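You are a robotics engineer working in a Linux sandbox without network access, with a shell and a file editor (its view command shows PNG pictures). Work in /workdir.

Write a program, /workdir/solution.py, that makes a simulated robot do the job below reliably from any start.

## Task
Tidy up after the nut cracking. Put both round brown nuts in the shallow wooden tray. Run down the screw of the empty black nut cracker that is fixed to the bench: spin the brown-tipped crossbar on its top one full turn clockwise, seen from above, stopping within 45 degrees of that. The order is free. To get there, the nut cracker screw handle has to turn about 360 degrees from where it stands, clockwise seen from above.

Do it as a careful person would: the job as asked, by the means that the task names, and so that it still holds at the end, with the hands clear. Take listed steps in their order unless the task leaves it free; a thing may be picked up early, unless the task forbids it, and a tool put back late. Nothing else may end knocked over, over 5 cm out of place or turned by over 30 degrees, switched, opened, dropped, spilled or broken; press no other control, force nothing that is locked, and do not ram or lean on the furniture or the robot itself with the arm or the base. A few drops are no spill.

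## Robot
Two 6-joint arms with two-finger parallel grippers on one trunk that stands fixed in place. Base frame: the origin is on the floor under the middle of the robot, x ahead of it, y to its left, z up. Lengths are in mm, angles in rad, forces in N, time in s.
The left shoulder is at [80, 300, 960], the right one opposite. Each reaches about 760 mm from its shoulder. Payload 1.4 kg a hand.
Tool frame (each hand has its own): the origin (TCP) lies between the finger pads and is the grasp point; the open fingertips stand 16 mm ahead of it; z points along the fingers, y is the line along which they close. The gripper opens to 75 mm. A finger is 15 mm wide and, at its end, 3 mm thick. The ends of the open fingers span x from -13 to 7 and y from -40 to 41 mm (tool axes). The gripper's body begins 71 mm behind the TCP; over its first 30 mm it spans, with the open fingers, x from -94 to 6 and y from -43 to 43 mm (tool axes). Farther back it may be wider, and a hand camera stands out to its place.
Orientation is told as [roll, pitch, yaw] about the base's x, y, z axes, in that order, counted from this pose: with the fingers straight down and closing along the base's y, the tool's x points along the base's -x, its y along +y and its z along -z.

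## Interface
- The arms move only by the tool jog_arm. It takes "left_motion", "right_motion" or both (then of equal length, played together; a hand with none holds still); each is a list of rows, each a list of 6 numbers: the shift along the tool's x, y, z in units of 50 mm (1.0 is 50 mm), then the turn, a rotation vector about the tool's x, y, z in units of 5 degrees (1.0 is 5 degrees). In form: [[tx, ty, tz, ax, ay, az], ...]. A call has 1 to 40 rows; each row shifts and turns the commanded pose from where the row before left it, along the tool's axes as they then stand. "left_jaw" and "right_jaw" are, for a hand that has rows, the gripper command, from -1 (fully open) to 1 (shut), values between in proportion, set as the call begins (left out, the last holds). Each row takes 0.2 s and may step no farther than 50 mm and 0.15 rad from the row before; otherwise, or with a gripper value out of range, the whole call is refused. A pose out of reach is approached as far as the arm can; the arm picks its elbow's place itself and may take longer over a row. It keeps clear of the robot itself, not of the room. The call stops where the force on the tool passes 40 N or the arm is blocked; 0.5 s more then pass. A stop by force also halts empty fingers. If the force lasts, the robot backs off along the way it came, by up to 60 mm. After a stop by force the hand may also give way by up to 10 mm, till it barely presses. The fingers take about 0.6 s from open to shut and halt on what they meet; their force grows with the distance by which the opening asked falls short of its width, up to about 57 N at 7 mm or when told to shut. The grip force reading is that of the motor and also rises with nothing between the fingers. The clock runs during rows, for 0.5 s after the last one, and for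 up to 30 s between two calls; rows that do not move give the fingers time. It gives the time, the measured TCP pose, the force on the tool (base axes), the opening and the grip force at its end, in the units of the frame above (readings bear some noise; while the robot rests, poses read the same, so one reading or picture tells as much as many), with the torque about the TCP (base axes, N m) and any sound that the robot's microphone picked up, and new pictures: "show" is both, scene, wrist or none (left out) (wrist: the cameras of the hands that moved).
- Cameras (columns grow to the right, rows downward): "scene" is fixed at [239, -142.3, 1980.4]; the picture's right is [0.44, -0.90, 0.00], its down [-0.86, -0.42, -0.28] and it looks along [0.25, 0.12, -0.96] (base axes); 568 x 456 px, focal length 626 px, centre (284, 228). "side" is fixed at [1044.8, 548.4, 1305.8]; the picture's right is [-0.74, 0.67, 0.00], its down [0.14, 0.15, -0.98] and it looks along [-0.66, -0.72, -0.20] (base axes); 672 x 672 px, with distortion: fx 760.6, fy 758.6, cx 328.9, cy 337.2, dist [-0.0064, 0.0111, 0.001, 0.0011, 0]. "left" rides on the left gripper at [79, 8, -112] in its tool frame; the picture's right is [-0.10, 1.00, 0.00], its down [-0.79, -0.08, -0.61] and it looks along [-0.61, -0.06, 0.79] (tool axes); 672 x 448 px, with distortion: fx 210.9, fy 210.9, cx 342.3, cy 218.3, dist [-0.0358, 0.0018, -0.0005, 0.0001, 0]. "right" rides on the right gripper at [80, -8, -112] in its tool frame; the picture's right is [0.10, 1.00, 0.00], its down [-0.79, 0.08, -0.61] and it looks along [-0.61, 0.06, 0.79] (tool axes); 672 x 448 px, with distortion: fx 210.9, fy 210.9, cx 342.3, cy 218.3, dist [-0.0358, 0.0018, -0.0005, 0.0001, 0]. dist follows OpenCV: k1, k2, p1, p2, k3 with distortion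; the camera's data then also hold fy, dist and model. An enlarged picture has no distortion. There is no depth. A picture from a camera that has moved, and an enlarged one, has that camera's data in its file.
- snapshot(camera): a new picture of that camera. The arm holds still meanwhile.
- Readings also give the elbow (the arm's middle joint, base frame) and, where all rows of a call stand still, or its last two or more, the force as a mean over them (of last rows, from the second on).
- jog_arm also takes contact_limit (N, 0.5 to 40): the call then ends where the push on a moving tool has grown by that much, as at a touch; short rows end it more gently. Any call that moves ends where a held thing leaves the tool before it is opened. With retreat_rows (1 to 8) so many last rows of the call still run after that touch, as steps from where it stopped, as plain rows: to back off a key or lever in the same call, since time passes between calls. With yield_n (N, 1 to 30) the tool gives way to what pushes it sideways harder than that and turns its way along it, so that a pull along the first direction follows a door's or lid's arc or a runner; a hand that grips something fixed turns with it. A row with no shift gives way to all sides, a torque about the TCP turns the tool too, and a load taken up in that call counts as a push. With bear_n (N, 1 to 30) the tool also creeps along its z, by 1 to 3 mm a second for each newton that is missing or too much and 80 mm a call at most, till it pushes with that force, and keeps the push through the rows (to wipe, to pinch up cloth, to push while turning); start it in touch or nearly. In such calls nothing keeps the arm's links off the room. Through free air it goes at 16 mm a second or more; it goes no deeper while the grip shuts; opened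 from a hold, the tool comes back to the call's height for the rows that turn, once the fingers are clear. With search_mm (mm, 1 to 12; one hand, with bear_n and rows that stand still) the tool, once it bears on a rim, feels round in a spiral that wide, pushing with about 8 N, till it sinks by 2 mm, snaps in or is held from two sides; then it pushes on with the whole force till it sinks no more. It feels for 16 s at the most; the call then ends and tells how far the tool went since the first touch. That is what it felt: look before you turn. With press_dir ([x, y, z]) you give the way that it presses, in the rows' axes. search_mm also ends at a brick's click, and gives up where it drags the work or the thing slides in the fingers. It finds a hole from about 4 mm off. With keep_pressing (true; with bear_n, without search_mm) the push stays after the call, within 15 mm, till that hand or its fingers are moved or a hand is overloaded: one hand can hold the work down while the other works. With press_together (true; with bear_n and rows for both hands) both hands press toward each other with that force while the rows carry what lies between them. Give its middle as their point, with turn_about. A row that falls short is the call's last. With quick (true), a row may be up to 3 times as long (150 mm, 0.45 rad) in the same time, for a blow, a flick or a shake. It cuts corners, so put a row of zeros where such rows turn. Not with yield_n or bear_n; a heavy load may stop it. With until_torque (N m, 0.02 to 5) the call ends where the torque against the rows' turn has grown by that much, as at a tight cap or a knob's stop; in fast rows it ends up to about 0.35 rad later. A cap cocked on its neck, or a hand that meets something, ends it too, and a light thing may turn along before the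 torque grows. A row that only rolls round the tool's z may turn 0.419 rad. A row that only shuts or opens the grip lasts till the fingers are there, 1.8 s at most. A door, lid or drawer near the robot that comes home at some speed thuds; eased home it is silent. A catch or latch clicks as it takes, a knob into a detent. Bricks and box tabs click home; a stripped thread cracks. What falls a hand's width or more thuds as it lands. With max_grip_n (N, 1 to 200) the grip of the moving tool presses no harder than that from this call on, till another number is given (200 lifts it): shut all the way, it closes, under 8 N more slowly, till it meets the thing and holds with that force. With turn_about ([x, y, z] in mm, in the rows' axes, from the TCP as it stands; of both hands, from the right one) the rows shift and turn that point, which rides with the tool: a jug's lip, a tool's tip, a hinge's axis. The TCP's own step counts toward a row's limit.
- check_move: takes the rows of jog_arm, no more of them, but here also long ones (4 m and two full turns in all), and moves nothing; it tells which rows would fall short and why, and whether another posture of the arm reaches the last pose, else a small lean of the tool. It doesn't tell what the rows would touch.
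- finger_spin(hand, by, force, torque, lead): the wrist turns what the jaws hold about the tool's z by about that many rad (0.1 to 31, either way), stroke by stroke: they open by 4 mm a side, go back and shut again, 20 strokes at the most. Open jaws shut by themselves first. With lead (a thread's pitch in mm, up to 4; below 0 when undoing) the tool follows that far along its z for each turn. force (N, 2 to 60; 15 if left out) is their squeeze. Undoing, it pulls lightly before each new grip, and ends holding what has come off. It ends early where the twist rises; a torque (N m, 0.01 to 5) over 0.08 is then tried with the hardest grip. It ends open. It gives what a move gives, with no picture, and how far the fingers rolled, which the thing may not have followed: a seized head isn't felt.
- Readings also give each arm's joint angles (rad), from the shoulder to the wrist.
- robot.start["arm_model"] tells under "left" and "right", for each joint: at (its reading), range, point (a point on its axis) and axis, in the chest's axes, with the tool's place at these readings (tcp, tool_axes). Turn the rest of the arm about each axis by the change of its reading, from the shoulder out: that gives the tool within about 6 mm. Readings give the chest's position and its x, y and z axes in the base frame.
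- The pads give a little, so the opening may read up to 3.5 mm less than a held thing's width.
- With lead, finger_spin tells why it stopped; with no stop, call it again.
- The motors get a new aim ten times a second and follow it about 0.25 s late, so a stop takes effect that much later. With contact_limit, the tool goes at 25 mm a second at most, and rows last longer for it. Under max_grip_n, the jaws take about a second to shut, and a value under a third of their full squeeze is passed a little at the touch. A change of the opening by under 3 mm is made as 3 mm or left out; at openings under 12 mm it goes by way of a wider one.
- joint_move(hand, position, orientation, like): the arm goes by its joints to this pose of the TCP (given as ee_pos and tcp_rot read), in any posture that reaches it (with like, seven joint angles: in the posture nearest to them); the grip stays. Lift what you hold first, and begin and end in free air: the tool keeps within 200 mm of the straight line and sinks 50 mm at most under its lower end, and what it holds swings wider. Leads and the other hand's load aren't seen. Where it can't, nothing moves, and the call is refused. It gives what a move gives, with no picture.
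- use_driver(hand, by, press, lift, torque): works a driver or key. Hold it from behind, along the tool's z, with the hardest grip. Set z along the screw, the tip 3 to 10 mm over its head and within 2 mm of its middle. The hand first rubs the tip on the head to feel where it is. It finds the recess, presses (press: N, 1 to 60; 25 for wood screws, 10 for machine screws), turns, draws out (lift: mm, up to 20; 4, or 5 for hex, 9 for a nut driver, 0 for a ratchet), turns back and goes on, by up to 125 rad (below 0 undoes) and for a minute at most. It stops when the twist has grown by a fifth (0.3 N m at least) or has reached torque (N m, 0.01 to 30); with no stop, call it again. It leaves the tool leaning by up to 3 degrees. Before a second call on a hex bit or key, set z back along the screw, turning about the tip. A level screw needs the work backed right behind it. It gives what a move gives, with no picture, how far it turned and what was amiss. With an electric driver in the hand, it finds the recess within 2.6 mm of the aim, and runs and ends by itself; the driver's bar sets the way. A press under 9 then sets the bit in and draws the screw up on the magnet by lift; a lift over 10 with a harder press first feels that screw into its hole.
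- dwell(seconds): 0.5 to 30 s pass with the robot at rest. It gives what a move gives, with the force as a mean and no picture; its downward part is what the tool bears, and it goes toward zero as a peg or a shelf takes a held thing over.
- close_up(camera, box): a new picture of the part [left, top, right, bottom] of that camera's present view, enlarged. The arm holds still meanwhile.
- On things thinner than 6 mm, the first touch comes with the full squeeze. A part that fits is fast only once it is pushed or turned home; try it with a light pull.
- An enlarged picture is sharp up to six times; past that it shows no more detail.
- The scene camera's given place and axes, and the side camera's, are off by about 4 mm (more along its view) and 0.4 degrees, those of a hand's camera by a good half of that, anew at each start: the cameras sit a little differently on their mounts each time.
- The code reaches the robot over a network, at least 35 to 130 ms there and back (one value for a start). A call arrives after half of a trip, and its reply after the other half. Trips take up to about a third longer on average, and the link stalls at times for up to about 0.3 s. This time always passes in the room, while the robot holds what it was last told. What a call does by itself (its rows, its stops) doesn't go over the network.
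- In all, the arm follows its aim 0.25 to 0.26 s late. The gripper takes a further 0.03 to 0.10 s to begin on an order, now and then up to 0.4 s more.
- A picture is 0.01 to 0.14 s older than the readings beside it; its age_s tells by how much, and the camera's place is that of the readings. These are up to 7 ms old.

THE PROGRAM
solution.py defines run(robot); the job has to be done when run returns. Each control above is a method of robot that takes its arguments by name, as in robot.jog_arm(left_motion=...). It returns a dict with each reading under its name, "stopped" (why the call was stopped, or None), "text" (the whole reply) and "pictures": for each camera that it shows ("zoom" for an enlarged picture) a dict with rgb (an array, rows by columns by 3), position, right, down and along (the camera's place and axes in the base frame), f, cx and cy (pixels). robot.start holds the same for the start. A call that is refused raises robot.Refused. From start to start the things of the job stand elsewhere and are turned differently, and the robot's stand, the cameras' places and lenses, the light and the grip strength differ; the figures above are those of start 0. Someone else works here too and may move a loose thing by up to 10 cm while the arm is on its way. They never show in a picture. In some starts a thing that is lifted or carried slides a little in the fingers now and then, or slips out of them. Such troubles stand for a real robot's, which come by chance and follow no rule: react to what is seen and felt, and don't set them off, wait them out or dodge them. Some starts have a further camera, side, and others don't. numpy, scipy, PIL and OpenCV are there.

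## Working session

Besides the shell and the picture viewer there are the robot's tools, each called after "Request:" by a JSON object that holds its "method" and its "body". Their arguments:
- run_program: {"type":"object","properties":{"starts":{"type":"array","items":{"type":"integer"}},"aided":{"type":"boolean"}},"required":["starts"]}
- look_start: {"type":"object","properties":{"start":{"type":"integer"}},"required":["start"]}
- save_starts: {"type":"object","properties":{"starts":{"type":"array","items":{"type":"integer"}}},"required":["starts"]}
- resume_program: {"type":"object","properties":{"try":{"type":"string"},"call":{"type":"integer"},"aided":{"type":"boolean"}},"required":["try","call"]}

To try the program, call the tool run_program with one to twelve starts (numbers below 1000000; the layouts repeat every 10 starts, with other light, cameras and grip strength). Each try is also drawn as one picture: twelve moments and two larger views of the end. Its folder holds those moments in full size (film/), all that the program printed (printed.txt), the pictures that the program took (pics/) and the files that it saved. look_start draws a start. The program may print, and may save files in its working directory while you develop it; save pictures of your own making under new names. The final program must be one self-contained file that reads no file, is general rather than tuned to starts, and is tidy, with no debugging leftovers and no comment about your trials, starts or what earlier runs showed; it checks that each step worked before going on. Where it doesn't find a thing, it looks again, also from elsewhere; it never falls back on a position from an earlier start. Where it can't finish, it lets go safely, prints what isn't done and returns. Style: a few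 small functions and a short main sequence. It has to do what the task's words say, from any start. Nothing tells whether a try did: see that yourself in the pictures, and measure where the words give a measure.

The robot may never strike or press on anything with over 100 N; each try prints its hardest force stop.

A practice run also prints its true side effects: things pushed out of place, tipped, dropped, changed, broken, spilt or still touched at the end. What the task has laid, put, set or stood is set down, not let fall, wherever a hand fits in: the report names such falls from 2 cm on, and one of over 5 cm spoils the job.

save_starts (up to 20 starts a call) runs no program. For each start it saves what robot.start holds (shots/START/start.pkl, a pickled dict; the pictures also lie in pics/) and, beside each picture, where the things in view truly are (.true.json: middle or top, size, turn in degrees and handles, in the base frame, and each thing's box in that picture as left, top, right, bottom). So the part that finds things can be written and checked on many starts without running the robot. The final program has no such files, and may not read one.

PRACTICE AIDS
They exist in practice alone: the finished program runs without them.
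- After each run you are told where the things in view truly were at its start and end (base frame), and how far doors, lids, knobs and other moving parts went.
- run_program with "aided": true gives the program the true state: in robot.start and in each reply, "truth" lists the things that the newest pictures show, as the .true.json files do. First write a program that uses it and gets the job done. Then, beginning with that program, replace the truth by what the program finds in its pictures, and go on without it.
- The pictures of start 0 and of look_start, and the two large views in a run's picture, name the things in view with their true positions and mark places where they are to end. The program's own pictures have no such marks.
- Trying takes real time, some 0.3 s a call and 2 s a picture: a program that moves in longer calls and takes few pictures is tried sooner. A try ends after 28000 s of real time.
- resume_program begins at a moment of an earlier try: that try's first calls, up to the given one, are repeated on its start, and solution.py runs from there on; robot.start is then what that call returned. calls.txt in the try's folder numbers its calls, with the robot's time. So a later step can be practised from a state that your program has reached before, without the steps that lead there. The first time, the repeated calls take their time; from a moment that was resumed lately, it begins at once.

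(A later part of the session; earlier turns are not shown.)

```bash
cd /workdir; ls runs/013_start119; cat runs/013_start119/log.txt | cut -c1-220
```

```text
calls.txt
film
film.png
log.txt
pano01_scene.pkl
pics
printed.txt
sight02.jpg
sight03.jpg
sight04.jpg
sight05.jpg
sight06.jpg
sight07.jpg
sight08.jpg
sight09.jpg
sight10.jpg
sight11.jpg
sight12.jpg
sight13.jpg
sight14.jpg
sight15.jpg
solution.py
  go  [396.5 300.9 989.7   0.    0. ] (10, 12)
   2 l n6 [394.4 301.3 936.1   0.   -1. ] [-2.1  0.4 -5.9  0.  -1. ] w74.9 g0 F [ 0. -0. -2.]   
   4 l n5 [397.7 300.8 989.9   0.    0.2] [ 1.2 -0.1  0.2  0.   0.2] w74.9 g0 F [-2. -0. -2.]   
  go [ 343.9  300.4 1005.     0.    15.1] [ 290.  300. 1020.    0.   30.] (20,)
   5 l n4 [ 344.9  299.8 1008.7   -0.1   15.4] [ 1.  -0.6  3.8 -0.1  0.3] w74.9 g0 F [4. 1. 3.]   
   6 l n4 [ 289.4  299.8 1020.9   -0.2   30.4] [-0.6 -0.2  0.9 -0.2  0.4] w74.9 g0 F [2. 0. 3.]   
  go  [ 306.  -300.2  989.4   -0.1    0.2] (10, 12)
   8 r n6 [ 304.6 -300.2  937.2   -0.1   -0.5] [-1.4 -0.  -4.5 -0.  -0.7] w74.9 g0 F [-1. -0. -2.]   
   10 r n5 [ 305.1 -299.8  989.6    0.     0.1] [-0.9  0.4  0.2  0.1 -0.1] w74.9 g0 F [-0. -0. -3.]   
  go [ 297.6 -299.9 1004.8    0.    15.1] [ 290. -300. 1020.    0.   30.] (20,)
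   11 r n4 [ 298.4 -299.9 1008.3    0.1   15.6] [0.8 0.  3.5 0.1 0.5] w74.9 g0 F [-1. -2.  0.]   
   13 r n4 [ 291.5 -300.4 1022.3   -0.1   30. ] [ 1.5 -0.4  2.3 -0.1 -0. ] w74.9 g0 F [ 2. -1.  2.]   
 FIT cracker_match 1.17 [ 564. -139. 1034.] 0.0
 FIT bar_match 1.17 [ 564. -139. 1034.] 0.0
 FIT tray_match 0.93 [553.4  12.6 905. ] 94.0
SURVEY (array([ 564., -139., 1034.]), 0.0, 314.0, array([553.4,  12.6, 905. ]), 94.0, [array([ 496.5, -101.1,  891.5]), array([ 459. , -136. ,  891.5])])
   29 r n4 [ 291.  -300.7 1021.1   -0.2   30. ]  w37.0 g0 F [-1.  0.  0.]   
  go [ 347.9 -219.5  984.4    1.1   37. ] [ 404.9 -138.2  947.6    2.3   44. ] (20, 6)
   32 r n6 [ 347.3 -218.8  986.8    1.4   37.5] [-0.6  0.7  2.4  0.4  0.5] w37.0 g0 F [-0. -2.  1.]   
   33 r n6 [ 401.2 -142.5  942.1    2.2   43.1] [-3.7 -4.3 -5.5 -0.1 -0.9] w37.0 g0 F [-3. -4. -0.]   
   34 r n2 [ 404.9 -137.9  946.7    2.4   44.1] [1.  1.4 0.5 0.  0.3] w37.0 g0 F [-2. -2. -1.]   
 TIPS 0.60 [-6.1 -0.5 -0.7]
CALIBRATE [0. 0. 0.]
 SIGHT2 0.74 [28.8 36.5  2.5] dist 237
SIGHT (True, array([28.8, 36.5,  2.5]))
  go  [ 436.1 -136.9  915.2    2.3   44. ] (5, 3)
   37 r n6 [ 399.2 -161.1  933.9    1.9   43.9] [ 0.6 -0.8  0.6 -0.5 -0.2] w37.0 g0 F [-4. -2. -1.]   
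   38 r n5 [ 416.9 -148.5  925.7    2.4   44.1] [-0.5  0.1  1.4  0.   0. ] w37.0 g0 F [-4. -2. -1.]   
   40 r n5 [ 436.  -136.3  914.9    2.4   44. ] [-0.1  0.6 -0.4  0.1  0. ] w37.0 g0 F [-3. -2.  0.]   
 SIGHT3 0.75 [ 9.9  0.8 -3.6] dist 176
SIGHT (True, array([38.7, 37.3, -1.1]))
  go  [ 453.4 -136.2  901.3    2.3   44. ] (5, 3)
   42 r n4 [ 441.7 -134.2  909.3    2.2   44.1] [-0.   2.4  0.7 -0.2  0.1] w37.0 g0 F [-4. -2.  0.]   
   43 r n3 [ 453.3 -135.   901.6    2.5   44.2] [-0.1  1.2  0.4  0.2  0.2] w37.0 g0 F [-1.  0.  0.]   
 SIGHT4 0.80 [ 3.3 -2.8 -0.2] dist 148
SIGHT (True, array([42. , 34.6, -1.3]))
  go  [ 453.4 -136.2  901.3    2.3   44. ] (5, 3)
   44 r n2 [ 453.4 -136.9  900.8    2.3   44.1] [-0.  -0.6 -0.4 -0.   0.1] w37.0 g0 F [-3. -3. -0.]   
  go  [ 453.4 -136.2  897.3    2.3   44. ] (3, 4.5)
   45 r n2 [ 454.1 -136.1  899.6    2.4   44.1] [0.7 0.2 2.4 0.1 0.1] w37.0 g0 F [-3. -1.  0.]   
   47 r n4 [ 454.2 -136.1  897.1    2.4   44.1]  w24.4 g29 F [-4. -3.  1.]   
  go  [ 414.9 -137.8  937.3    2.3   44. ] (6, 8)
   49 r n5 [ 440.  -136.4  911.6    2.7   43.9] [ 5.5  0.6 -5.6  0.3 -0.1] w24.4 g29 F [ 4.  3. -1.]   
   50 r n5 [ 414.5 -137.6  939.     2.3   44.2] [-0.3  0.2  1.7 -0.   0.2] w24.4 g29 F [4. 1. 1.]   
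  go [448.5 -73.7 937.8  16.4  45.6] [552.4  -9.7 936.7  30.5  47. ] (7, 6)
   53 r n6 [ 428.7 -107.8  940.2    9.1   44.5] [-4.3 -5.1  1.8 -0.9 -0.5] w24.4 g28 F [-4. -4. -1.]   
   55 r n6 [454.7 -68.  939.7  17.2  46.3] [ 0.5  2.1  1.9 -0.   0.6] w24.4 g29 F [-5. -4. -2.]   
   56 r n6 [487.3 -44.7 938.3  22.4  46.4] [-1.6  4.1  0.9  0.5  0.3] w24.4 g29 F [-6. -3. -1.]   
   58 r n6 [524.2 -27.3 937.7  26.7  46.6] [ 0.7  0.2  0.6  0.1 -0. ] w24.4 g28 F [-7. -3. -2.]   
   60 r n5 [552.4  -9.1 938.4  30.4  47.4] [ 0.   0.7  1.7 -0.1  0.4] w24.4 g28 F [-9. -6. -3.]   
 corr 0.96 n 4553
TRAY_MOVED False
  go  [561.4  -4.5 899.5  30.5  47. ] (4, 5)
   62 r n6 [558.3  -6.8 923.6  30.6  47.4] [ 1.  -0.2  6.4  0.1  0.2] w24.4 g29 F [-4. -3.  3.]   
   64 r n5 [567.3  -1.3 922.7  30.6  50.1] [ 6.   3.2 23.2  0.1  3.1] w24.4 g28 F [-4. -2.  6.]   
   65 r n2 [568.4  -0.4 921.8  30.6  50.4] [ 5.6  3.3 16.5  0.1  2.7] w24.4 g28 F [-7. -4.  6.]   
   66 r n2 [573.7  -0.3 921.1  30.4  51.8] [10.6  3.2 16.  -0.1  3.9] w24.4 g28 F [-9. -6.  6.]   
   67 r n2 [573.4   0.9 920.4  30.4  51.6] [ 9.   4.3 15.5 -0.1  3.4] w24.4 g29 F [-3. -2. 10.]   
  go  [551.3 -10.4 941.2  30.5  47. ] (5, 8)
   68 r n4 [565.4  -0.7 921.4  30.8  49.3] [  4.7   4.9 -10.9   0.3   0.4] w24.4 g29 F [4. 2. 6.]   
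   70 r n3 [546.7 -12.5 922.7  30.7  43.2] [ -4.6  -2.1 -18.5   0.2  -3.8] w24.4 g28 F [-3. -1.  3.]   
   70 r n2 [545.6 -12.7 923.6  30.6  43.5] [ -4.5  -1.7 -13.    0.   -2.6] w24.4 g29 F [6. 4. 4.]   
   72 r n2 [533.1 -21.3 913.6  30.6  39.7] [-16.7 -10.3 -23.2   0.   -6.4] w24.4 g28 F [2. 2. 1.]   
   73 r n2 [538.7 -18.6 912.9  30.4  41.5] [ -8.   -5.4 -21.4  -0.1  -3.7] w24.4 g29 F [-2. -2. -2.]   
  go [385.5 -77.6 925.2  16.4  42.7] [ 442.3 -136.7  937.6    2.3   44. ] (7, 5)
   75 r n6 [505.  -33.1 917.8  26.8  42.5] [ 4.6  0.3  1.8 -0.1  0.7] w24.4 g28 F [8. 4. 1.]   
   76 r n6 [463.2 -46.5 919.9  23.6  42.6] [1.1 1.6 0.8 0.2 0.5] w24.4 g29 F [6. 4. 0.]   
   78 r n6 [424.1 -62.4 924.   19.7  42.5] [ 0.3  0.5  1.8 -0.1  0.1] w24.4 g29 F [7. 5. 0.]   
   80 r n6 [385.1 -78.5 925.2  16.6  42.8] [-0.4 -0.8 -0.1  0.2  0.1] w24.4 g29 F [3. 4. 2.]   
   82 r n6 [ 409.6 -104.6  935.7    9.5   43.9] [-4.3  2.6  4.3  0.2  0.5] w24.4 g28 F [-4. -2. -2.]   
   84 r n6 [ 442.3 -136.9  937.9    2.5   44.1] [-0.  -0.2  0.3  0.1  0.1] w24.4 g28 F [-8. -4. -2.]   
  go  [ 453.4 -136.2  895.3    2.3   44. ] (4, 5)
   86 r n6 [ 449.8 -135.7  921.2    2.2   44.2] [ 1.9  0.9  4.6 -0.3  0.1] w24.4 g28 F [-0.  1.  2.]   
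   88 r n6 [ 455.  -136.2  897.1    1.8   44.6] [ 1.6  0.1  1.8 -0.6  0.6] w24.4 g28 F [1. 1. 2.]   
   89 r n4 [ 455.  -136.5  896.6    2.    44.5]  w38.6 g0 F [-2. -0.  2.]   
  go  [ 442.4 -136.9  941.8    2.    44.5] (9, 10)
   91 r n6 [ 436.5 -143.8  916.5    2.3   41.2] [ -5.9  -6.9 -25.3   0.3  -3.4] w38.3 g0 F [ 2. -0. -6.]   
   92 r n2 [ 434.3 -141.8  917.9    2.4   40.7] [ -6.6  -3.2 -17.6   0.4  -2.9] w38.3 g0 F [ 5. -0. -9.]   
   93 r n2 [ 431.7 -140.9  919.4    2.2   40.2] [ -8.7  -2.8 -16.5   0.1  -3.4] w38.3 g0 F [  5.  -0. -12.]   
   94 r n2 [ 431.8 -140.7  920.2    2.2   40.3] [ -7.9  -2.8 -16.    0.2  -3.2] w38.6 g0 F [  8.  -0. -14.]   
  go  [ 422.1 -141.1  961.6    2.2   40.3] (10, 12)
   96 r n5 [ 437.6 -133.5 1026.8    1.3   52.3] [15.5  7.6 65.2 -1.  12. ] w38.6 g0 F [-1. -1. -1.]   
  go [ 363.8 -216.7 1023.4    0.6   41.2] [ 290. -300. 1020.    0.   30.] (20,)
   98 r n6 [ 366.3 -211.7 1028.6    0.8   42. ] [2.5 5.1 5.2 0.2 0.8] w38.6 g0 F [ 0.  0. -1.]   
   100 r n6 [ 290.2 -302.3 1021.    -0.3   30.1] [ 0.2 -2.3  1.  -0.3  0.1] w38.6 g0 F [2. 2. 2.]   
 FIT bar_match 1.16 [ 564.2 -140.  1034. ] 12.0
FOLLOW_BAR (12.0, -12.0)
PUSH right 6 106
   103 r n4 [ 288.1 -302.9 1019.9   -0.2   29.6]  w0.0 g45 F [ 2.  1. -0.]   
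  go [ 365.5 -240.3 1056.7    8.8   53.8] [ 508.1 -156.9 1078.9   17.7   78. ] (20, 5)
   105 r n6 [ 353.  -251.2 1054.     7.1   50. ] [-1.4 -1.9  2.6 -0.4 -0.3] w0.0 g44 F [ 1. -1.  2.]   
   107 r n6 [ 419.8 -197.1 1083.2   15.1   71.6] [-0.9 -1.5  0.2 -0.1  0.5] w0.0 g44 F [0. 1. 3.]   
   109 r n6 [ 505.8 -153.7 1071.8   17.8   77.2] [-2.3  3.2 -7.2  0.  -0.8] w0.0 g44 F [-7. -3. -2.]   
   110 r n2 [ 508.2 -152.9 1079.4   18.3   78.1] [0.7 3.2 2.2 0.6 0.3] w0.0 g45 F [-1. -1.  1.]   
 SIGHT5 0.52 [  0.6 -32.9  31.3] dist 181
SIGHT (True, array([42.6,  1.7, 32.3]))
  go [ 424.9 -226.9 1078.9   24.3   78. ] [ 424.9 -226.9 1030.9   24.3   78. ] (15, 4)
   112 r n5 [ 470.6 -172.7 1065.9   21.3   78.6] [4.3 0.7 2.4 0.  0.6] w0.0 g44 F [4. 2. 1.]   
   114 r n5 [ 424.2 -228.2 1081.2   23.9   78. ] [-0.7 -1.3  2.3 -0.4 -0. ] w0.0 g44 F [1. 1. 1.]   
   115 r n4 [ 422.5 -227.2 1030.6   24.3   77.7] [-2.4 -0.3 -0.3  0.  -0.3] w0.0 g45 F [ 2. -0.  3.]   
  go  [ 507.  -189.9 1030.9   24.3   78. ] (8, 3)
   117 r n6 [ 461.7 -210.6 1024.6   24.6   76.7] [-3.  -2.1 -6.2  0.3 -1.1] w0.0 g45 F [-4. -1. -1.]   
   119 r n6 [ 506.8 -190.9 1033.2   24.5   78.6] [-0.2 -1.   2.3  0.2  0.6] w0.0 g45 F [-4. -1. -1.]   
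  go [ 501.5 -164.5 1030.9   24.3   78. ] [ 540.1  -90.5 1030.9   17.7   78. ] (5, 4)
   121 r n6 [ 502.9 -164.  1031.6   24.2   78.3] [ 1.3  0.4  0.7 -0.1  0.3] w0.0 g44 F [-3. -2. -2.]   
   122 r n6 [ 498.2 -141.8 1031.9   18.    78. ] [1.  0.  1.  0.3 0. ] w0.0 g45 F [-4. -2. -2.]   
   124 r n5 [ 499.9 -124.  1029.6   17.6   77.8] [-0.9  0.2 -1.3 -0.1 -0.2] w0.0 g45 F [-4. -2. -2.]   
   126 r n5 [ 510.9 -108.5 1033.5   17.6   78.4] [ 1.2  0.2  2.6 -0.1  0.4] w0.0 g44 F [-4. -2. -2.]   
   127 r n5 [ 523.4  -97.9 1032.    17.7   78.1] [-0.  -0.8  1.1 -0.   0.1] w0.0 g44 F [-4. -2. -1.]   
   129 r n5 [ 539.4  -90.5 1030.8   17.7   78.1] [-0.7  0.  -0.1 -0.   0.1] w0.0 g44 F [-6. -3. -2.]   
  go  [ 525.4  -91.  1030.8   17.7   78.1] (7,)
   130 r n3 [ 531.   -89.2 1025.1   17.8   77.3] [ 5.6  1.8 -5.7  0.1 -0.8] w0.0 g45 F [4. 1. 1.]   
  go  [ 438.1 -119.1 1047.1   17.8   77.3] (12,)
   132 r n5 [ 479.7 -105.6 1042.1   17.8   78. ] [ 0.3  0.2  4.8 -0.1  0.7] w0.0 g44 F [5. 2. 0.]   
   133 r n4 [ 437.8 -117.6 1048.    17.9   77.8] [-0.3  1.5  0.9  0.   0.5] w0.0 g45 F [5. 2. 1.]   
  go [ 363.9 -208.8 1034.     8.9   53.9] [ 290. -300. 1020.    0.   30.] (20,)
   135 r n5 [ 380.  -182.4 1031.8   11.3   59.2] [-5.   0.3 -6.2 -0.1 -1.5] w0.0 g44 F [-2. -0. -4.]   
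   137 r n5 [ 332.8 -247.3 1028.5    4.8   44.1] [ 0.6  0.6  0.5 -0.3  0.5] w0.0 g45 F [-0.  2. -3.]   
   138 r n4 [ 290.6 -301.1 1022.9   -0.1   30.4] [ 0.6 -1.1  2.9 -0.1  0.4] w0.0 g44 F [-2.  2. -2.]   
 FIT bar_match 1.15 [ 564.2 -140.  1034. ] 12.0
FOLLOW_BAR (12.0, np.float64(-12.0))
PUSH right 6 106
   140 r n4 [ 290.6 -301.2 1022.9   -0.1   30.4]  w0.0 g45 F [-1.  1. -1.]   
  go [ 366.7 -239.5 1058.2    8.8   54.2] [ 508.1 -156.9 1078.9   17.7   78. ] (20, 5)
   142 r n6 [ 355.4 -249.  1052.8    7.5   50.1] [-0.5 -0.7 -0.4 -0.  -0.7] w0.0 g45 F [ 1. -0.  3.]   
   144 r n6 [ 420.4 -197.4 1088.8   14.6   71.8] [-0.7 -2.1  5.4 -0.6  0.6] w0.0 g45 F [ 1. -1.  2.]   
   146 r n6 [ 505.  -155.9 1069.8   18.1   77.3] [-3.1  1.  -9.1  0.4 -0.7] w0.0 g45 F [-5. -3. -2.]   
   147 r n2 [ 508.9 -155.5 1081.4   18.2   78.4] [1.6 1.1 4.7 0.3 0.6] w0.0 g45 F [-3. -1. -2.]   
 SIGHT6 0.36 [ 20.7  13.6 -32.5] dist 209
SIGHT (False, array([42.6,  1.7, 32.3]))
  go [ 462.9 -144.3 1093.9    7.9   78.2] [ 485.4 -135.9 1091.9   -2.3   78. ] (20, 5)
   150 r n5 [ 436.4 -133.3 1101.9    1.4   78.3] [ 4.1  3.6 -0.4  0.3  0.3] w0.0 g45 F [4. 3. 4.]   
   151 r n5 [ 479.5 -137.6 1089.4   -2.6   77.3] [-5.9 -1.7 -2.5 -0.3 -0.7] w0.0 g45 F [-5. -2. -3.]   
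   152 r n2 [ 484.1 -136.5 1092.2   -2.3   77.8] [ 0.2 -0.2  0.9  0.  -0. ] w0.0 g44 F [-3. -1. -2.]   
 SIGHT7 0.36 [ 27.5   7.1 -31. ] dist 237
SIGHT (False, array([42.6,  1.7, 32.3]))
  go [ 481.7 -170.5 1092.8   17.7   77.9] [ 533.4 -162.7 1078.9   37.7   78. ] (20, 5)
   155 r n6 [ 485.6 -167.5 1091.7   17.6   77.8] [ 3.9  3.  -1.1 -0.1 -0.1] w0.0 g45 F [2. 2. 2.]   
   157 r n5 [ 476.8 -199.6 1097.2   34.5   78.8] [-2.8 -0.7  3.8  0.1  0.8] w0.0 g44 F [-6.  1. -4.]   
   158 r n5 [ 532.  -166.  1076.1   38.    77.6] [-1.4 -3.3 -2.8  0.2 -0.4] w0.0 g44 F [-8. -1. -3.]   
 SIGHT8 0.53 [ -4.7  42.6 -19.3] dist 196
SIGHT (True, array([37.9, 44.3, 13. ]))
  go [ 424.9 -226.9 1078.9   24.3   78. ] [ 424.9 -226.9 1030.9   24.3   78. ] (15, 4)
   160 r n6 [ 457.4 -220.6 1083.5   27.6   77.6] [ 4.6  1.7  0.5 -0.1 -0.3] w0.0 g45 F [7. 0. 1.]   
   162 r n6 [ 422.8 -226.1 1035.    24.2   78.3] [-2.1  0.8  4.1 -0.1  0.3] w0.0 g45 F [0. 0. 2.]   
   163 r n2 [ 425.  -226.9 1032.8   24.    78.5] [ 0.6 -0.2  0.9 -0.3  0.4] w0.0 g44 F [ 0. -1.  3.]   
  go  [ 507.  -189.9 1030.9   24.3   78. ] (8, 3)
   165 r n6 [ 462.5 -210.4 1023.5   24.2   77.5] [-3.5 -2.  -8.4  0.  -0.7] w0.0 g44 F [-4. -2. -1.]   
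   167 r n6 [ 506.6 -194.6 1037.1   23.6   78.3] [-0.3 -4.7  6.2 -0.7  0.3] w0.0 g44 F [-12.  -6.  -1.]   
   168 r n2 [ 506.6 -194.2 1036.9   23.5   78.3] [-0.2 -3.1  4.4 -0.7  0.2] w0.0 g44 F [-11.  -6.   2.]   
   169 r n2 [ 506.7 -193.7 1036.4   23.5   78.3] [-0.1 -2.7  4.  -0.6  0.2] w0.0 g44 F [-16.  -6.   2.]   
   170 r n2 [ 506.7 -193.4 1036.2   23.5   78.3] [-0.2 -2.5  3.9 -0.6  0.2] w0.0 g44 F [-15.  -8.   5.]   
  go [ 501.5 -164.5 1030.9   24.3   78. ] [ 540.1  -90.5 1030.9   17.7   78. ] (5, 4)
   172 r n6 [ 506.  -188.6 1035.7   19.    78.1] [  4.5 -24.1   4.8  -5.3   0.1] w0.0 g45 F [-22. -12.   9.]   
   174 r n6 [ 487.6 -107.2 1013.1   25.3   77.3] [ -9.6  34.6 -17.8   7.6  -0.7] w0.0 g44 F [-2. -1.  1.]   
   175 r n5 [ 501.1 -122.1 1031.3   18.3   78.5] [0.4 2.2 0.4 0.6 0.5] w0.0 g44 F [-3. -2. -2.]   
   177 r n5 [ 508.9 -110.4 1033.5   17.5   78.3] [-0.8 -1.7  2.6 -0.2  0.3] w0.0 g44 F [-3. -3. -2.]   
   179 r n5 [ 523.2  -97.6 1031.1   17.5   78. ] [-0.2 -0.5  0.2 -0.2 -0. ] w0.0 g45 F [-5. -3. -1.]   
   180 r n5 [ 539.8  -87.3 1031.2   17.9   77.8] [-0.3  3.2  0.3  0.2 -0.2] w0.0 g44 F [-2. -2.  1.]   
  go  [ 525.8  -87.8 1031.2   17.9   77.8] (7,)
   182 r n2 [ 530.1  -89.6 1021.4   17.9   76.5] [ 4.3 -1.8 -9.8 -0.  -1.3] w0.0 g45 F [ 6.  3. -0.]   
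  go  [ 437.6 -119.4 1044.7   17.9   76.5] (12,)
   183 r n5 [ 479.8 -104.4 1039.8   18.    77.3] [1.1 1.8 5.4 0.1 0.8] w0.0 g45 F [4. 2. 0.]   
   184 r n4 [ 437.8 -119.3 1048.4   17.9   77.1] [0.2 0.1 3.6 0.1 0.6] w0.0 g44 F [4. 1. 0.]   
  go [ 363.9 -209.6 1034.2    9.    53.5] [ 290. -300. 1020.    0.   30.] (20,)
   186 r n5 [ 380.  -181.6 1030.4   11.7   59.2] [-5.   2.2 -7.9  0.2 -1.1] w0.0 g45 F [1. 2. 0.]   
   188 r n5 [ 331.4 -249.  1027.4    5.    43.5] [-0.8 -0.6 -0.7 -0.2  0. ] w0.0 g44 F [-1. -1. -3.]   
   190 r n4 [ 290.9 -299.5 1022.    -0.3   30.4] [ 0.9  0.5  2.  -0.3  0.4] w0.0 g45 F [1. 2. 1.]   
 FIT bar_match 1.14 [ 563.9 -141.  1034. ] 88.0
FOLLOW_BAR (88.0, np.float64(92.0))
PUSH right 110 140
   192 r n4 [ 291.  -299.6 1022.    -0.4   30.4]  w0.0 g44 F [-0.  2. -1.]   
  go [ 367.  -238.6 1057.7    8.7   54.2] [ 508.1 -156.9 1078.9   17.7   78. ] (20, 5)
   194 r n6 [ 355.3 -249.6 1055.7    7.4   50.6] [-0.8 -2.2  3.1  0.  -0.2] w0.0 g45 F [-1. -2. -2.]   
   196 r n6 [ 420.3 -196.2 1085.9   14.6   71.8] [-0.8 -1.1  2.6 -0.5  0.6] w0.0 g45 F [-0. -1.  1.]   
   197 r n6 [ 504.2 -154.8 1072.2   18.1   76.9] [-3.8  2.1 -6.7  0.4 -1.1] w0.0 g44 F [-6. -1. -1.]   
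   198 r n2 [ 508.2 -155.7 1078.4   18.    77.9] [1.1 0.7 1.2 0.2 0.2] w0.0 g44 F [-3. -0. -0.]   
 SIGHT9 0.48 [ 23.7  11.6 -19.1] dist 211
SIGHT (True, array([61.6, 55.9, -6.1]))
  go [ 432.1 -116.4 1078.9   17.7   78. ] [ 432.1 -116.4 1030.9   17.7   78. ] (15, 4)
   200 r n5 [ 446.8 -125.2 1079.1   18.1   77.6] [ 6.  -0.3 -2.9  0.3 -0.4] w0.0 g44 F [2. 0. 0.]   
   202 r n5 [ 431.2 -116.2 1039.9   17.6   79.1] [-0.9  0.2  9.  -0.1  1.1] w0.0 g44 F [1. 0. 3.]   
   203 r n2 [ 431.8 -115.9 1033.5   17.7   78.4] [-0.   0.4  0.3 -0.   0.1] w0.0 g45 F [ 0. -0.  1.]   
  go  [ 517.8  -89.  1030.9   17.7   78. ] (8, 3)
   205 r n6 [ 471.6 -101.  1029.3   17.4   78.4] [-3.2  1.4 -2.9 -0.3  0.2] w0.0 g45 F [-4. -2. -1.]   
   207 r n6 [ 517.4  -87.5 1030.8   17.7   78. ] [-0.4  1.5 -0.1 -0.1  0. ] w0.0 g44 F [-6. -2. -1.]   
  go [ 543.8  -89.9 1030.9   17.7   78. ] [ 571.7  -93.6 1030.9   17.7   78. ] (5, 4)
   208 r n5 [ 539.3  -89.8 1032.2   17.6   78. ] [-0.1 -0.3  1.3 -0.1 -0. ] w0.0 g44 F [-6. -2. -1.]   
   210 r n5 [ 556.7  -88.2 1031.3   18.1   78. ] [-1.2  1.7  0.4  0.4 -0. ] w0.0 g44 F [-9. -5. -2.]   
   212 r n4 [ 573.3  -92.9 1033.9   18.1   78.4] [1.7 0.7 3.  0.4 0.4] w0.0 g45 F [-6. -2.  0.]   
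  go  [ 561.5  -85.4 1033.8   18.1   78.4] (7,)
   213 r n3 [ 566.4  -90.7 1021.7   17.8   76.9] [  4.9  -5.3 -12.1  -0.3  -1.5] w0.0 g44 F [ 4.  2. -1.]   
  go  [ 473.7 -120.4 1044.4   17.8   76.9] (12,)
   214 r n5 [ 514.8 -105.5 1032.2   17.9   76.4] [-0.1  1.7 -2.1  0.1 -0.5] w0.0 g45 F [5. 3. 0.]   
   216 r n4 [ 473.  -119.9 1044.8   17.7   77.1] [-0.6  0.5  0.4 -0.1  0.2] w0.0 g44 F [4. 3. 1.]   
  go [ 381.5 -209.9 1032.4    8.8   53.6] [ 290. -300. 1020.    0.   30.] (20,)
   218 r n5 [ 406.4 -181.5 1037.1   11.8   60.9] [-1.2  2.7  1.2  0.4  0.6] w0.0 g44 F [-0.  1. -2.]   
   220 r n5 [ 340.9 -250.4 1023.2    4.8   43.1] [-1.4 -1.9 -3.9 -0.2 -0.4] w0.0 g44 F [-0. -1. -2.]   
   221 r n4 [ 290.  -299.8 1021.2   -0.3   30.2] [ 0.   0.2  1.2 -0.3  0.2] w0.0 g44 F [-0.  1. -4.]   
 FIT bar_match 1.12 [ 564. -139. 1034.] 66.0
FOLLOW_BAR (66.0, np.float64(114.0))
PUSH right -48 52
   223 r n4 [ 290.  -300.  1021.2   -0.4   30.2]  w0.0 g45 F [-0.  1. -1.]   
  go [ 366.5 -238.8 1057.3    8.7   54.1] [ 508.1 -156.9 1078.9   17.7   78. ] (20, 5)
   225 r n6 [ 354.8 -249.3 1059.4    7.2   51.1] [-0.7 -1.7  7.2 -0.2  0.4] w0.0 g45 F [ 0. -1.  2.]   
   227 r n6 [ 420.7 -195.3 1084.1   15.    71.2] [-0.3 -0.1  1.  -0.1  0. ] w0.0 g45 F [-1. -1.  2.]   
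   229 r n6 [ 504.9 -154.7 1070.6   17.7   77.2] [-3.1  2.2 -8.3  0.  -0.8] w0.0 g45 F [-6. -2. -2.]   
   230 r n2 [ 508.6 -155.1 1078.1   18.1   78.1] [1.3 1.2 1.3 0.4 0.3] w0.0 g45 F [-2. -0. -0.]   
 SIGHT10 0.40 [-14.7  -6.5  14.7] dist 169
SIGHT (False, array([61.6, 55.9, -6.1]))
  go [ 462.8 -144.1 1092.3    7.9   78. ] [ 485.4 -135.9 1091.9   -2.3   78. ] (20, 5)
   232 r n5 [ 437.1 -136.3 1101.7    1.3   78.2] [ 4.9  0.5 -0.   0.2  0.2] w0.0 g45 F [ 1.  0. -1.]   
   234 r n5 [ 478.3 -138.3 1092.1   -2.3   77.6] [-7.  -2.4  0.2 -0.  -0.4] w0.0 g45 F [-4. -1. -1.]   
   235 r n2 [ 485.5 -134.9 1096.3   -2.3   78.4] [ 1.9  1.6  4.3 -0.   0.5] w0.0 g45 F [1. 1. 2.]   
 SIGHT11 0.39 [-22.9  27.3   9.2] dist 183
SIGHT (False, array([61.6, 55.9, -6.1]))
  go [ 482.4 -169.7 1094.9   17.7   78.2] [ 533.4 -162.7 1078.9   37.7   78. ] (20, 5)
   237 r n6 [ 486.4 -168.  1088.8   17.3   77.2] [ 4.1  1.7 -6.1 -0.4 -1. ] w0.0 g45 F [4. 2. 1.]   
   239 r n5 [ 479.8 -200.2 1094.6   34.6   78.6] [ 0.1 -1.4  0.9  0.2  0.5] w0.0 g44 F [ 1.  1. -3.]   
   241 r n5 [ 529.7 -166.9 1082.2   37.9   78.2] [-3.6 -4.2  3.3  0.1  0.2] w0.0 g44 F [-9. -3. -3.]   
   242 r n2 [ 532.2 -163.5 1079.5   37.7   78. ] [-0.2  0.2 -0.2 -0.  -0.1] w0.0 g45 F [-7. -4. -3.]   
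 SIGHT12 0.46 [ 23.7 -10.2  19.8] dist 181
SIGHT (True, array([85.3, 45.7, 13.7]))
  go [ 520.4 -288.1 1078.9   52.7   78. ] [ 520.4 -288.1 1030.9   52.7   78. ] (15, 4)
   244 r n5 [ 514.3 -215.3 1070.9   45.1   78.4] [-0.1  5.4  1.6 -0.1  0.5] w0.0 g44 F [-6.  0.  0.]   
   246 r n5 [ 521.6 -288.8 1078.6   52.6   77.7] [ 1.2 -0.8 -0.3 -0.2 -0.3] w0.0 g44 F [-10.   3.  -4.]   
   247 r n4 [ 520.3 -287.9 1037.7   52.6   78.1] [-0.1  0.1  6.8 -0.1  0.1] w0.0 g45 F [ 1. -0.  2.]   
   248 r n2 [ 520.6 -287.8 1030.7   52.9   77.9] [ 0.2  0.2 -1.9  0.2 -0.1] w0.0 g45 F [0. 1. 2.]   
  go  [ 574.9 -216.5 1030.9   52.7   78. ] (8, 3)
   250 r n6 [ 545.3 -254.5 1025.6   53.    77.9] [-2.5 -2.4 -5.2  0.2 -0. ] w0.0 g44 F [-6. -0. -1.]   
   252 r n6 [ 576.  -217.  1033.9   52.8   78.3] [ 1.1 -0.6  3.   0.1  0.3] w0.0 g45 F [-7.  0. -2.]   
   253 r n2 [ 576.  -216.5 1032.2   52.6   78.2] [ 0.8  0.1  0.5 -0.1  0.1] w0.0 g45 F [-6. -1. -1.]   
  go [ 551.2 -205.9 1030.9   52.7   78. ] [ 502.  -121.  1030.9   17.7   78. ] (5, 4)
   255 r n6 [ 554.3 -205.7 1019.4   52.8   77.2] [  3.1   0.2 -11.5   0.1  -0.8] w0.0 g44 F [6. 0. 1.]   
   256 r n6 [ 524.2 -194.7 1033.9   42.6   78. ] [-0.5 -0.   3.  -0.2 -0. ] w0.0 g45 F [ 9. -0.  1.]   
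   258 r n5 [ 509.4 -176.2 1034.    31.6   78.5] [1.4 0.4 3.1 0.3 0.5] w0.0 g45 F [ 3. -1.  1.]   
   260 r n5 [ 501.4 -161.3 1034.    18.7   78.6] [ 2.5 -4.6  3.1 -1.1  0.6] w0.0 g44 F [ 1. -2. -1.]   
   262 r n5 [ 497.2 -151.7 1034.7   14.8   78.5] [ -0.3 -13.4   3.8  -2.9   0.5] w0.0 g45 F [-2. -4. -0.]   
   263 r n5 [ 505.1 -152.  1035.    12.    77.3] [  3.1 -31.    4.1  -5.7  -0.7] w0.0 g44 F [-12. -13.   1.]   
   264 r n2 [ 505.5 -150.9 1034.8   12.2   77.3] [  2.8 -22.2   2.8  -4.   -0.5] w0.0 g44 F [-14. -16.   4.]   
   265 r n2 [ 480.3  -55.7 1023.3   29.6   78.5] [-22.5  72.7  -8.6  13.2   0.7] w0.0 g44 F [-3.  1. -0.]   
  go  [ 472.5  -67.3 1023.7   29.6   78.5] (7,)
   266 r n2 [ 473.3  -67.4 1015.6   29.8   77.9] [ 0.8 -0.1 -8.2  0.2 -0.7] w0.0 g44 F [ 5.  3. -1.]   
  go  [ 388.5 -116.  1036.6   29.8   77.9] (12,)
   268 r n5 [ 426.6  -94.1 1031.    29.9   78.3] [0.4 0.3 3.7 0.1 0.5] w0.0 g44 F [6. 3. 1.]   
   270 r n4 [ 389.6 -115.1 1040.6   29.7   78.4] [ 1.1  0.9  4.  -0.1  0.5] w0.0 g45 F [5. 3. 1.]   
  go [ 339.8 -207.6 1030.3   14.8   54.2] [ 290. -300. 1020.    0.   30.] (20,)
   272 r n6 [ 350.9 -184.2 1025.5   19.    59.8] [-1.3  0.2 -7.4  0.4 -0.4] w0.0 g45 F [ 2.  1. -1.]   
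   273 r n5 [ 319.6 -242.5 1029.8    9.3   45.5] [-1.5 -0.3  3.3 -0.   0.4] w0.0 g45 F [1. 2. 0.]   
   275 r n5 [ 287.9 -301.7 1022.6   -0.2   30.1] [-2.1 -1.7  2.6 -0.2  0.1] w0.0 g44 F [-1.  0. -1.]   
 FIT bar_match 1.13 [ 565.4 -140.8 1034. ] 64.0
FOLLOW_BAR (64.0, np.float64(116.0))
PUSH right -46 54
   277 r n4 [ 288.  -301.6 1022.7   -0.2   30.1]  w0.0 g45 F [-2. -0. -2.]   
  go [ 365.4 -239.7 1058.1    8.8   54.1] [ 508.1 -156.9 1078.9   17.7   78. ] (20, 5)
   279 r n6 [ 355.6 -249.7 1053.8    6.9   50.2] [ 1.2 -1.2  0.8 -0.6 -0.5] w0.0 g44 F [-1.  1.  1.]   
   281 r n6 [ 420.1 -198.1 1086.9   14.8   71.4] [-0.6 -2.7  3.5 -0.3  0.2] w0.0 g45 F [-3. -2. -1.]   
   283 r n6 [ 504.3 -154.7 1073.6   17.9   77.6] [-3.8  2.1 -5.3  0.2 -0.4] w0.0 g44 F [-8. -2. -4.]   
   284 r n2 [ 509.1 -154.5 1082.6   17.9   78.5] [2.  1.8 5.  0.1 0.6] w0.0 g44 F [-5. -1. -2.]   
 SIGHT13 0.43 [-19.5  15.2  -8.5] dist 171
SIGHT (False, array([85.3, 45.7, 13.7]))
  go [ 463.  -143.8 1094.5    7.8   78.2] [ 485.4 -135.9 1091.9   -2.3   78. ] (20, 5)
   286 r n5 [ 437.5 -135.2 1097.2    1.9   77.9] [ 5.2  1.5 -5.3  0.8 -0.2] w0.0 g44 F [6. 4. 2.]   
   288 r n5 [ 479.4 -137.8 1091.5   -2.8   77.6] [-5.9 -2.  -0.4 -0.5 -0.4] w0.0 g44 F [-5. -1. -2.]   
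   289 r n2 [ 483.9 -135.8 1094.    -2.3   78.2] [0.  0.5 2.2 0.1 0.3] w0.0 g44 F [-2. -0. -0.]   
 SIGHT14 0.38 [-21.3  -3.   30.3] dist 187
SIGHT (False, array([85.3, 45.7, 13.7]))
  go [ 481.6 -170.2 1093.7   17.7   78.1] [ 533.4 -162.7 1078.9   37.7   78. ] (20, 5)
   292 r n6 [ 486.3 -167.7 1090.1   17.4   77.5] [ 4.8  2.5 -3.6 -0.3 -0.6] w0.0 g45 F [6. 3. 2.]   
   293 r n5 [ 478.8 -199.4 1091.1   34.4   77.9] [-0.8 -0.6 -2.4  0.  -0.1] w0.0 g44 F [-0.  1. -2.]   
   295 r n5 [ 530.5 -165.4 1090.8   38.    79. ] [-2.9 -2.8 11.9  0.3  1. ] w0.0 g44 F [-7. -2. -3.]   
   296 r n2 [ 533.2 -164.1 1081.5   38.    78.2] [ 0.6 -0.8 -0.4  0.2 -0. ] w0.0 g45 F [-6. -2. -2.]   
 SIGHT15 0.41 [-16.8   2.7   1.4] dist 156
SIGHT (False, array([85.3, 45.7, 13.7]))
  go [ 341.6 -267.1 1050.7   19.    54.1] [ 290. -300. 1020.    0.   30.] (20,)
   298 r n5 [ 450.9 -207.4 1065.    29.3   67.4] [ 4.8  3.5 -2.5 -0.   0.1] w0.0 g44 F [6. 1. 1.]   
   300 r n5 [ 357.3 -254.9 1055.2   21.1   56.3] [-1.7  2.8  1.6  0.4  0. ] w0.0 g44 F [ 3. -1.  0.]   
   302 r n5 [ 311.3 -287.6 1034.1    9.    41.8] [-4.5 -4.1 -1.3 -0.5 -0.3] w0.0 g45 F [ 0. -1. -1.]   
   303 r n4 [ 290.2 -297.9 1019.5    0.6   29.9] [ 0.2  2.1 -0.5  0.6 -0.1] w0.0 g44 F [-1. -0. -1.]   
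```

```bash
cd /workdir; sed -n 305,380p dev/sol.py; cat dev/shim.py; head -c 1500 runs/013_start119/calls.txt
```

```text
    def follow_bar(self, expected=0.0):
        """Measures the crossbar and adds what it has turned, taken within 90 degrees of what is expected."""
        for camera in self.cameras():
            score, _, bar = best_fit(zoom(self.robot, camera, self.hub, 130), bar_match, self.hub, 12, range(0, 180, 2))
            if score > 0.45:
                self.turned += expected + (self.bar - bar - expected + 90) % 180 - 90
                self.bar = bar
                return
        raise Trouble("cannot see the crossbar")

    def in_tray(self, point):
        return within(point, self.tray, self.tray_yaw, 73, 53)

    def settled(self, point):
        """Where the middle of a nut is that lies at this place."""
        on_plate = within(point, self.hub + 10 * unit(self.frame), self.frame, 62, 60)
        return at_height(point, NUT_Z + TRAY_FLOOR * self.in_tray(point) + PLATE * on_plate)

    def loose_nuts(self):
        return [nut for nut in self.nuts if not self.in_tray(nut)]

    def solids(self, but=None):
        """Upright blocks: middle, yaw, half length, half width, rounding, and bottom and top above the bench."""
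        if self.hub is None or self.tray is None:
            return []
        hub, back = self.hub, unit(self.frame)
        blocks = [(hub + 10 * back, self.frame, 62, 60, 0, 0, PLATE), (hub, 0, 0, 0, 41, 0, 28), (hub, 0, 0, 0, 16, 50, 162),
                  (hub + 54 * back, 0, 0, 0, 12, 0, 123), (hub + 27 * back, self.frame, 27, 0, 12, 99, 123),
                  (hub, self.bar, 63, 0, 9, 144, 163)]
        for turn, away, half in ((0, 73, 53), (90, 53, 73), (180, 73, 53), (270, 53, 73)):
            blocks.append((self.tray + away * unit(self.tray_yaw + turn), self.tray_yaw + turn, 0, half, 2, 0, 25))
        return blocks + [(nut, 0, 0, 0, 12.5, 0, nut[2] + 12 - BENCH) for nut in self.nuts if nut is not but]


# ---------------------------------------------------------------- planning

def hand_balls():
    """The hand as balls (x, y, z, radius; tool frame), strung along its edges."""
    y = OPENING / 2
    half = [((4, y + 1.5, 14, 2), (-3, y + 11, -55, 11)), ((-5, y + 1.5, 14, 2), (-52, y + 8, -42, 8)),
            ((-52, y + 8, -42, 8), (-84, y + 11, -58, 11)), ((-83, 31, -73, 12), (-4, 31, -73, 12))]
    middle = [((-83, -31, -73, 12), (-83, 31, -73, 12)), ((-45, 0, -100, 28), (-45, 0, -190, 28)),
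              ((-85, 0, -95, 15), (-100, 0, -170, 40)), ((-10, 0, -120, 10), (70, 0, -120, 10)),
              ((88, -8, -118, 19), (88, 8, -118, 19))]
    rods = [*half, *np.multiply(half, [1, -1, 1, 1]), *middle]
    return np.concatenate([np.linspace(a, b, 2 + int(np.linalg.norm(np.subtract(a, b)) / (10 + a[3]))) for a, b in rods])


BALLS = hand_balls()


def room(poses, solids):
    """How far the hand is from the nearest solid, and, but for its fingers, from the bench."""
    balls = poses[..., None, :3] + BALLS[:, :3] @ np.swapaxes(attitude(poses), -1, -2)
    height = balls[..., 2] - BENCH
    gap = np.where(BALLS[:, 2] < -60, height, np.inf)
    for middle, yaw, half_length, half_width, rounding, bottom, top in solids:
        x, y = (np.maximum(np.abs((balls - middle) @ unit(a)) - half, 0) for a, half in ((yaw, half_length), (yaw + 90, half_width)))
        beside, beyond = np.hypot(x, y) - rounding, np.maximum(bottom - height, height - top)
        gap = np.minimum(gap, np.hypot(np.maximum(beside, 0), np.maximum(beyond, 0)) + np.minimum(np.maximum(beside, beyond), 0))
    return (gap - BALLS[:, 3]).min(-1)


def spare_reach(hand, poses):
    """How much farther the upper arm and forearm could stretch, or fold, at these poses."""
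    axes = attitude(poses)
    wrist = poses[..., :3] + hand.offset + axes @ [-44, 0, -166.3] - hand.base
    outward = normal(wrist * [1, 1, 0])
    pointing = normal(np.stack([(axes[..., 2] * outward).sum(-1), axes[..., 2, 2]], -1))
    stretch = np.hypot((wrist * outward).sum(-1) - 20 - 74 * pointing[..., 0], wrist[..., 2] - 74 * pointing[..., 1])
    return np.minimum(516 - stretch, stretch - 130)


def best_hold(hand, nut, solids, from_above=False):
    """The merit (spare mm, less a little for awkwardness) and the pose of the best way to a nut's place.


# ---- DEV SHIM
np.set_printoptions(suppress=True, precision=1, linewidth=220)
import pickle as _pk
_LOG=open('log.txt','w'); _N=[0]
def _p(*a): print(*a,file=_LOG,flush=True)
_jog=Hand.jog
def _j(self,rows,**o):
    r=_jog(self,rows,**o); R=self.reply
    ex='REACH' if 'out of reach' in R['text'] else ''
    _p(f"   {R['t']:.0f} {self.side[0]} n{len(rows)}",self.pose,self.pose-self._goal if getattr(self,'_goal',None) is not None else '','w%.1f g%.0f'%(self.read('gripper_width'),self.read('finger_force')),'F',self.read('contact_force').round(),{k:v for k,v in o.items() if k=='contact_limit'} or '',(R['stopped'] or '')[:90],ex or '')
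    return r
Hand.jog=_j
_go=Hand.go
def _g(self,poses,*a,**o):
    _p('  go',np.array(poses[0]) if len(poses)>1 else '',np.array(poses[-1]),a); return _go(self,poses,*a,**o)
Hand.go=_g
_of=outline_fit
def outline_fit(pic,shade,guess,outline,span,sizes=(1.0,),rolls=(0,)):
    r=_of(pic,shade,guess,outline,span,sizes,rolls)
    if len(sizes)>5:
        _N[0]+=1; _p(f' SIGHT{_N[0]} {r[0]:.2f}',r[1]-guess,'dist %.0f'%np.linalg.norm(r[1]-pic['position']))
        ray=normal(r[1]-pic['position']); a=normal(np.cross(ray,UP)); b=np.cross(ray,a); k=3 if shade=='brown' else 2
        im=flat_view(pic,'rgb',r[1],a/k,b/k,130).copy()
        for q,_ in outline: cv2.circle(im,tuple((130+k*q).astype(int)),1,(0,255,0),-1)
        cv2.imwrite(f'sight{_N[0]:02d}.jpg',im[...,::-1])
    elif len(sizes)>1: _p(f' TIPS {r[0]:.2f}',r[1]-guess)
    return r
_pan=panorama
def panorama(robot,camera,n=3):
    p=_pan(robot,camera,n); _N[0]+=1
    _pk.dump({k:(cv2.imencode('.png',v)[1] if k=='rgb' else v) for k,v in p.items() if k not in('red','brown','dark')},open(f'pano{_N[0]:02d}_{camera}.pkl','wb')); return p
_bf=best_fit
def best_fit(pic,match,*a):
    r=_bf(pic,match,*a); _p(' FIT',match.__name__,round(r[0],2),r[1],r[2]); return r
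def _wrap(cls,name,show):
    f=getattr(cls,name)
    def g(self,*a,**k):
        r=f(self,*a,**k); _p(name.upper(),show(self,r)); return r
    setattr(cls,name,g)
_wrap(Bench,'survey',lambda b,r:(b.hub,b.bar,b.frame,b.tray,b.tray_yaw,b.nuts))
_wrap(Bench,'follow_bar',lambda b,r:(b.bar,b.turned))
_wrap(Bench,'tray_moved',lambda b,r:r)
_wrap(Hand,'sight',lambda h,r:(r,h.offset))
_wrap(Hand,'calibrate',lambda h,r:h.camera_error)
_cc=np.corrcoef
def _c(a,b):
    r=_cc(a,b); _p(' corr %.2f n %d'%(r[0,1],len(a))); return r
np.corrcoef=_c
_pb=push_bar
def push_bar(hand,bench,start,end):
    _p('PUSH',hand.side,round(start),round(end)); return _pb(hand,bench,start,end)

_fo=Hand.follow
def _f(self,path):
    self._goal=path[-1]
    try: return _fo(self,path)
    finally: self._goal=None
Hand.follow=_f
1 1.8 s jog_arm
2 3.5 s jog_arm
3 4.9 s jog_arm
4 6.4 s jog_arm
5 8.2 s jog_arm
6 9.9 s jog_arm
7 11.3 s jog_arm
8 12.8 s jog_arm
9 12.9 s close_up
10 13.1 s close_up
11 13.2 s close_up
12 13.4 s close_up
13 13.5 s close_up
14 13.7 s close_up
15 13.8 s close_up
16 14.0 s close_up
17 14.1 s close_up
18 29.2 s jog_arm
19 31.5 s jog_arm
20 33.3 s jog_arm
21 34.4 s jog_arm
22 34.5 s close_up
23 34.7 s close_up
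24 36.6 s jog_arm
25 38.2 s jog_arm
26 39.9 s jog_arm
27 40.0 s close_up
28 41.5 s jog_arm
29 42.7 s jog_arm
30 42.8 s close_up
31 44.0 s jog_arm
32 45.0 s jog_arm
33 47.1 s jog_arm
34 48.8 s jog_arm
35 50.5 s jog_arm
36 52.9 s jog_arm
37 54.7 s jog_arm
38 56.5 s jog_arm
39 58.4 s jog_arm
40 60.0 s jog_arm
41 60.1 s close_up
42 62.0 s jog_arm
43 63.7 s jog_arm
44 64.8 s jog_arm
45 65.8 s jog_arm
46 66.8 s jog_arm
47 68.2 s jog_arm
48 69.5 s jog_arm
49 70.5 s jog_arm
50 71.6 s jog_arm
51 72.6 s jog_arm
52 74.6 s jog_arm
53 76.5 s jog_arm
54 78.5 s jog_arm
55 80.3 s jog_arm
56 82.1 s jog_arm
57 84.0 s jog_arm
58 85.9 s jog_arm
59 87.7 s jog_arm
60 89.3 s jog_arm
61 91.2 s jog_arm
62 92.2 s jog_arm
63 93.3 s jog_arm
64 94.3 s jog_arm
65 96.0 s jog_arm
66 98.2 s jog_arm
67 100.0 s jog_arm
68 100.1 s close_up
69 103.0 s jog_arm
70 105.3 s jog_arm
71 107.1 s jog_arm
72 109.0 s jog_arm
73 110.0 s jog_arm
74 110.1 s close_up
75 112.0 s jog_arm
76 113.7 s jog_arm
77 115.1 s jog_arm
78 116.9 s jog_arm
79 118.8 s jog_arm
80 120.6 s jog_arm
81 122.5 s jog_arm
82 124.1 s jog_arm
83 125.
```

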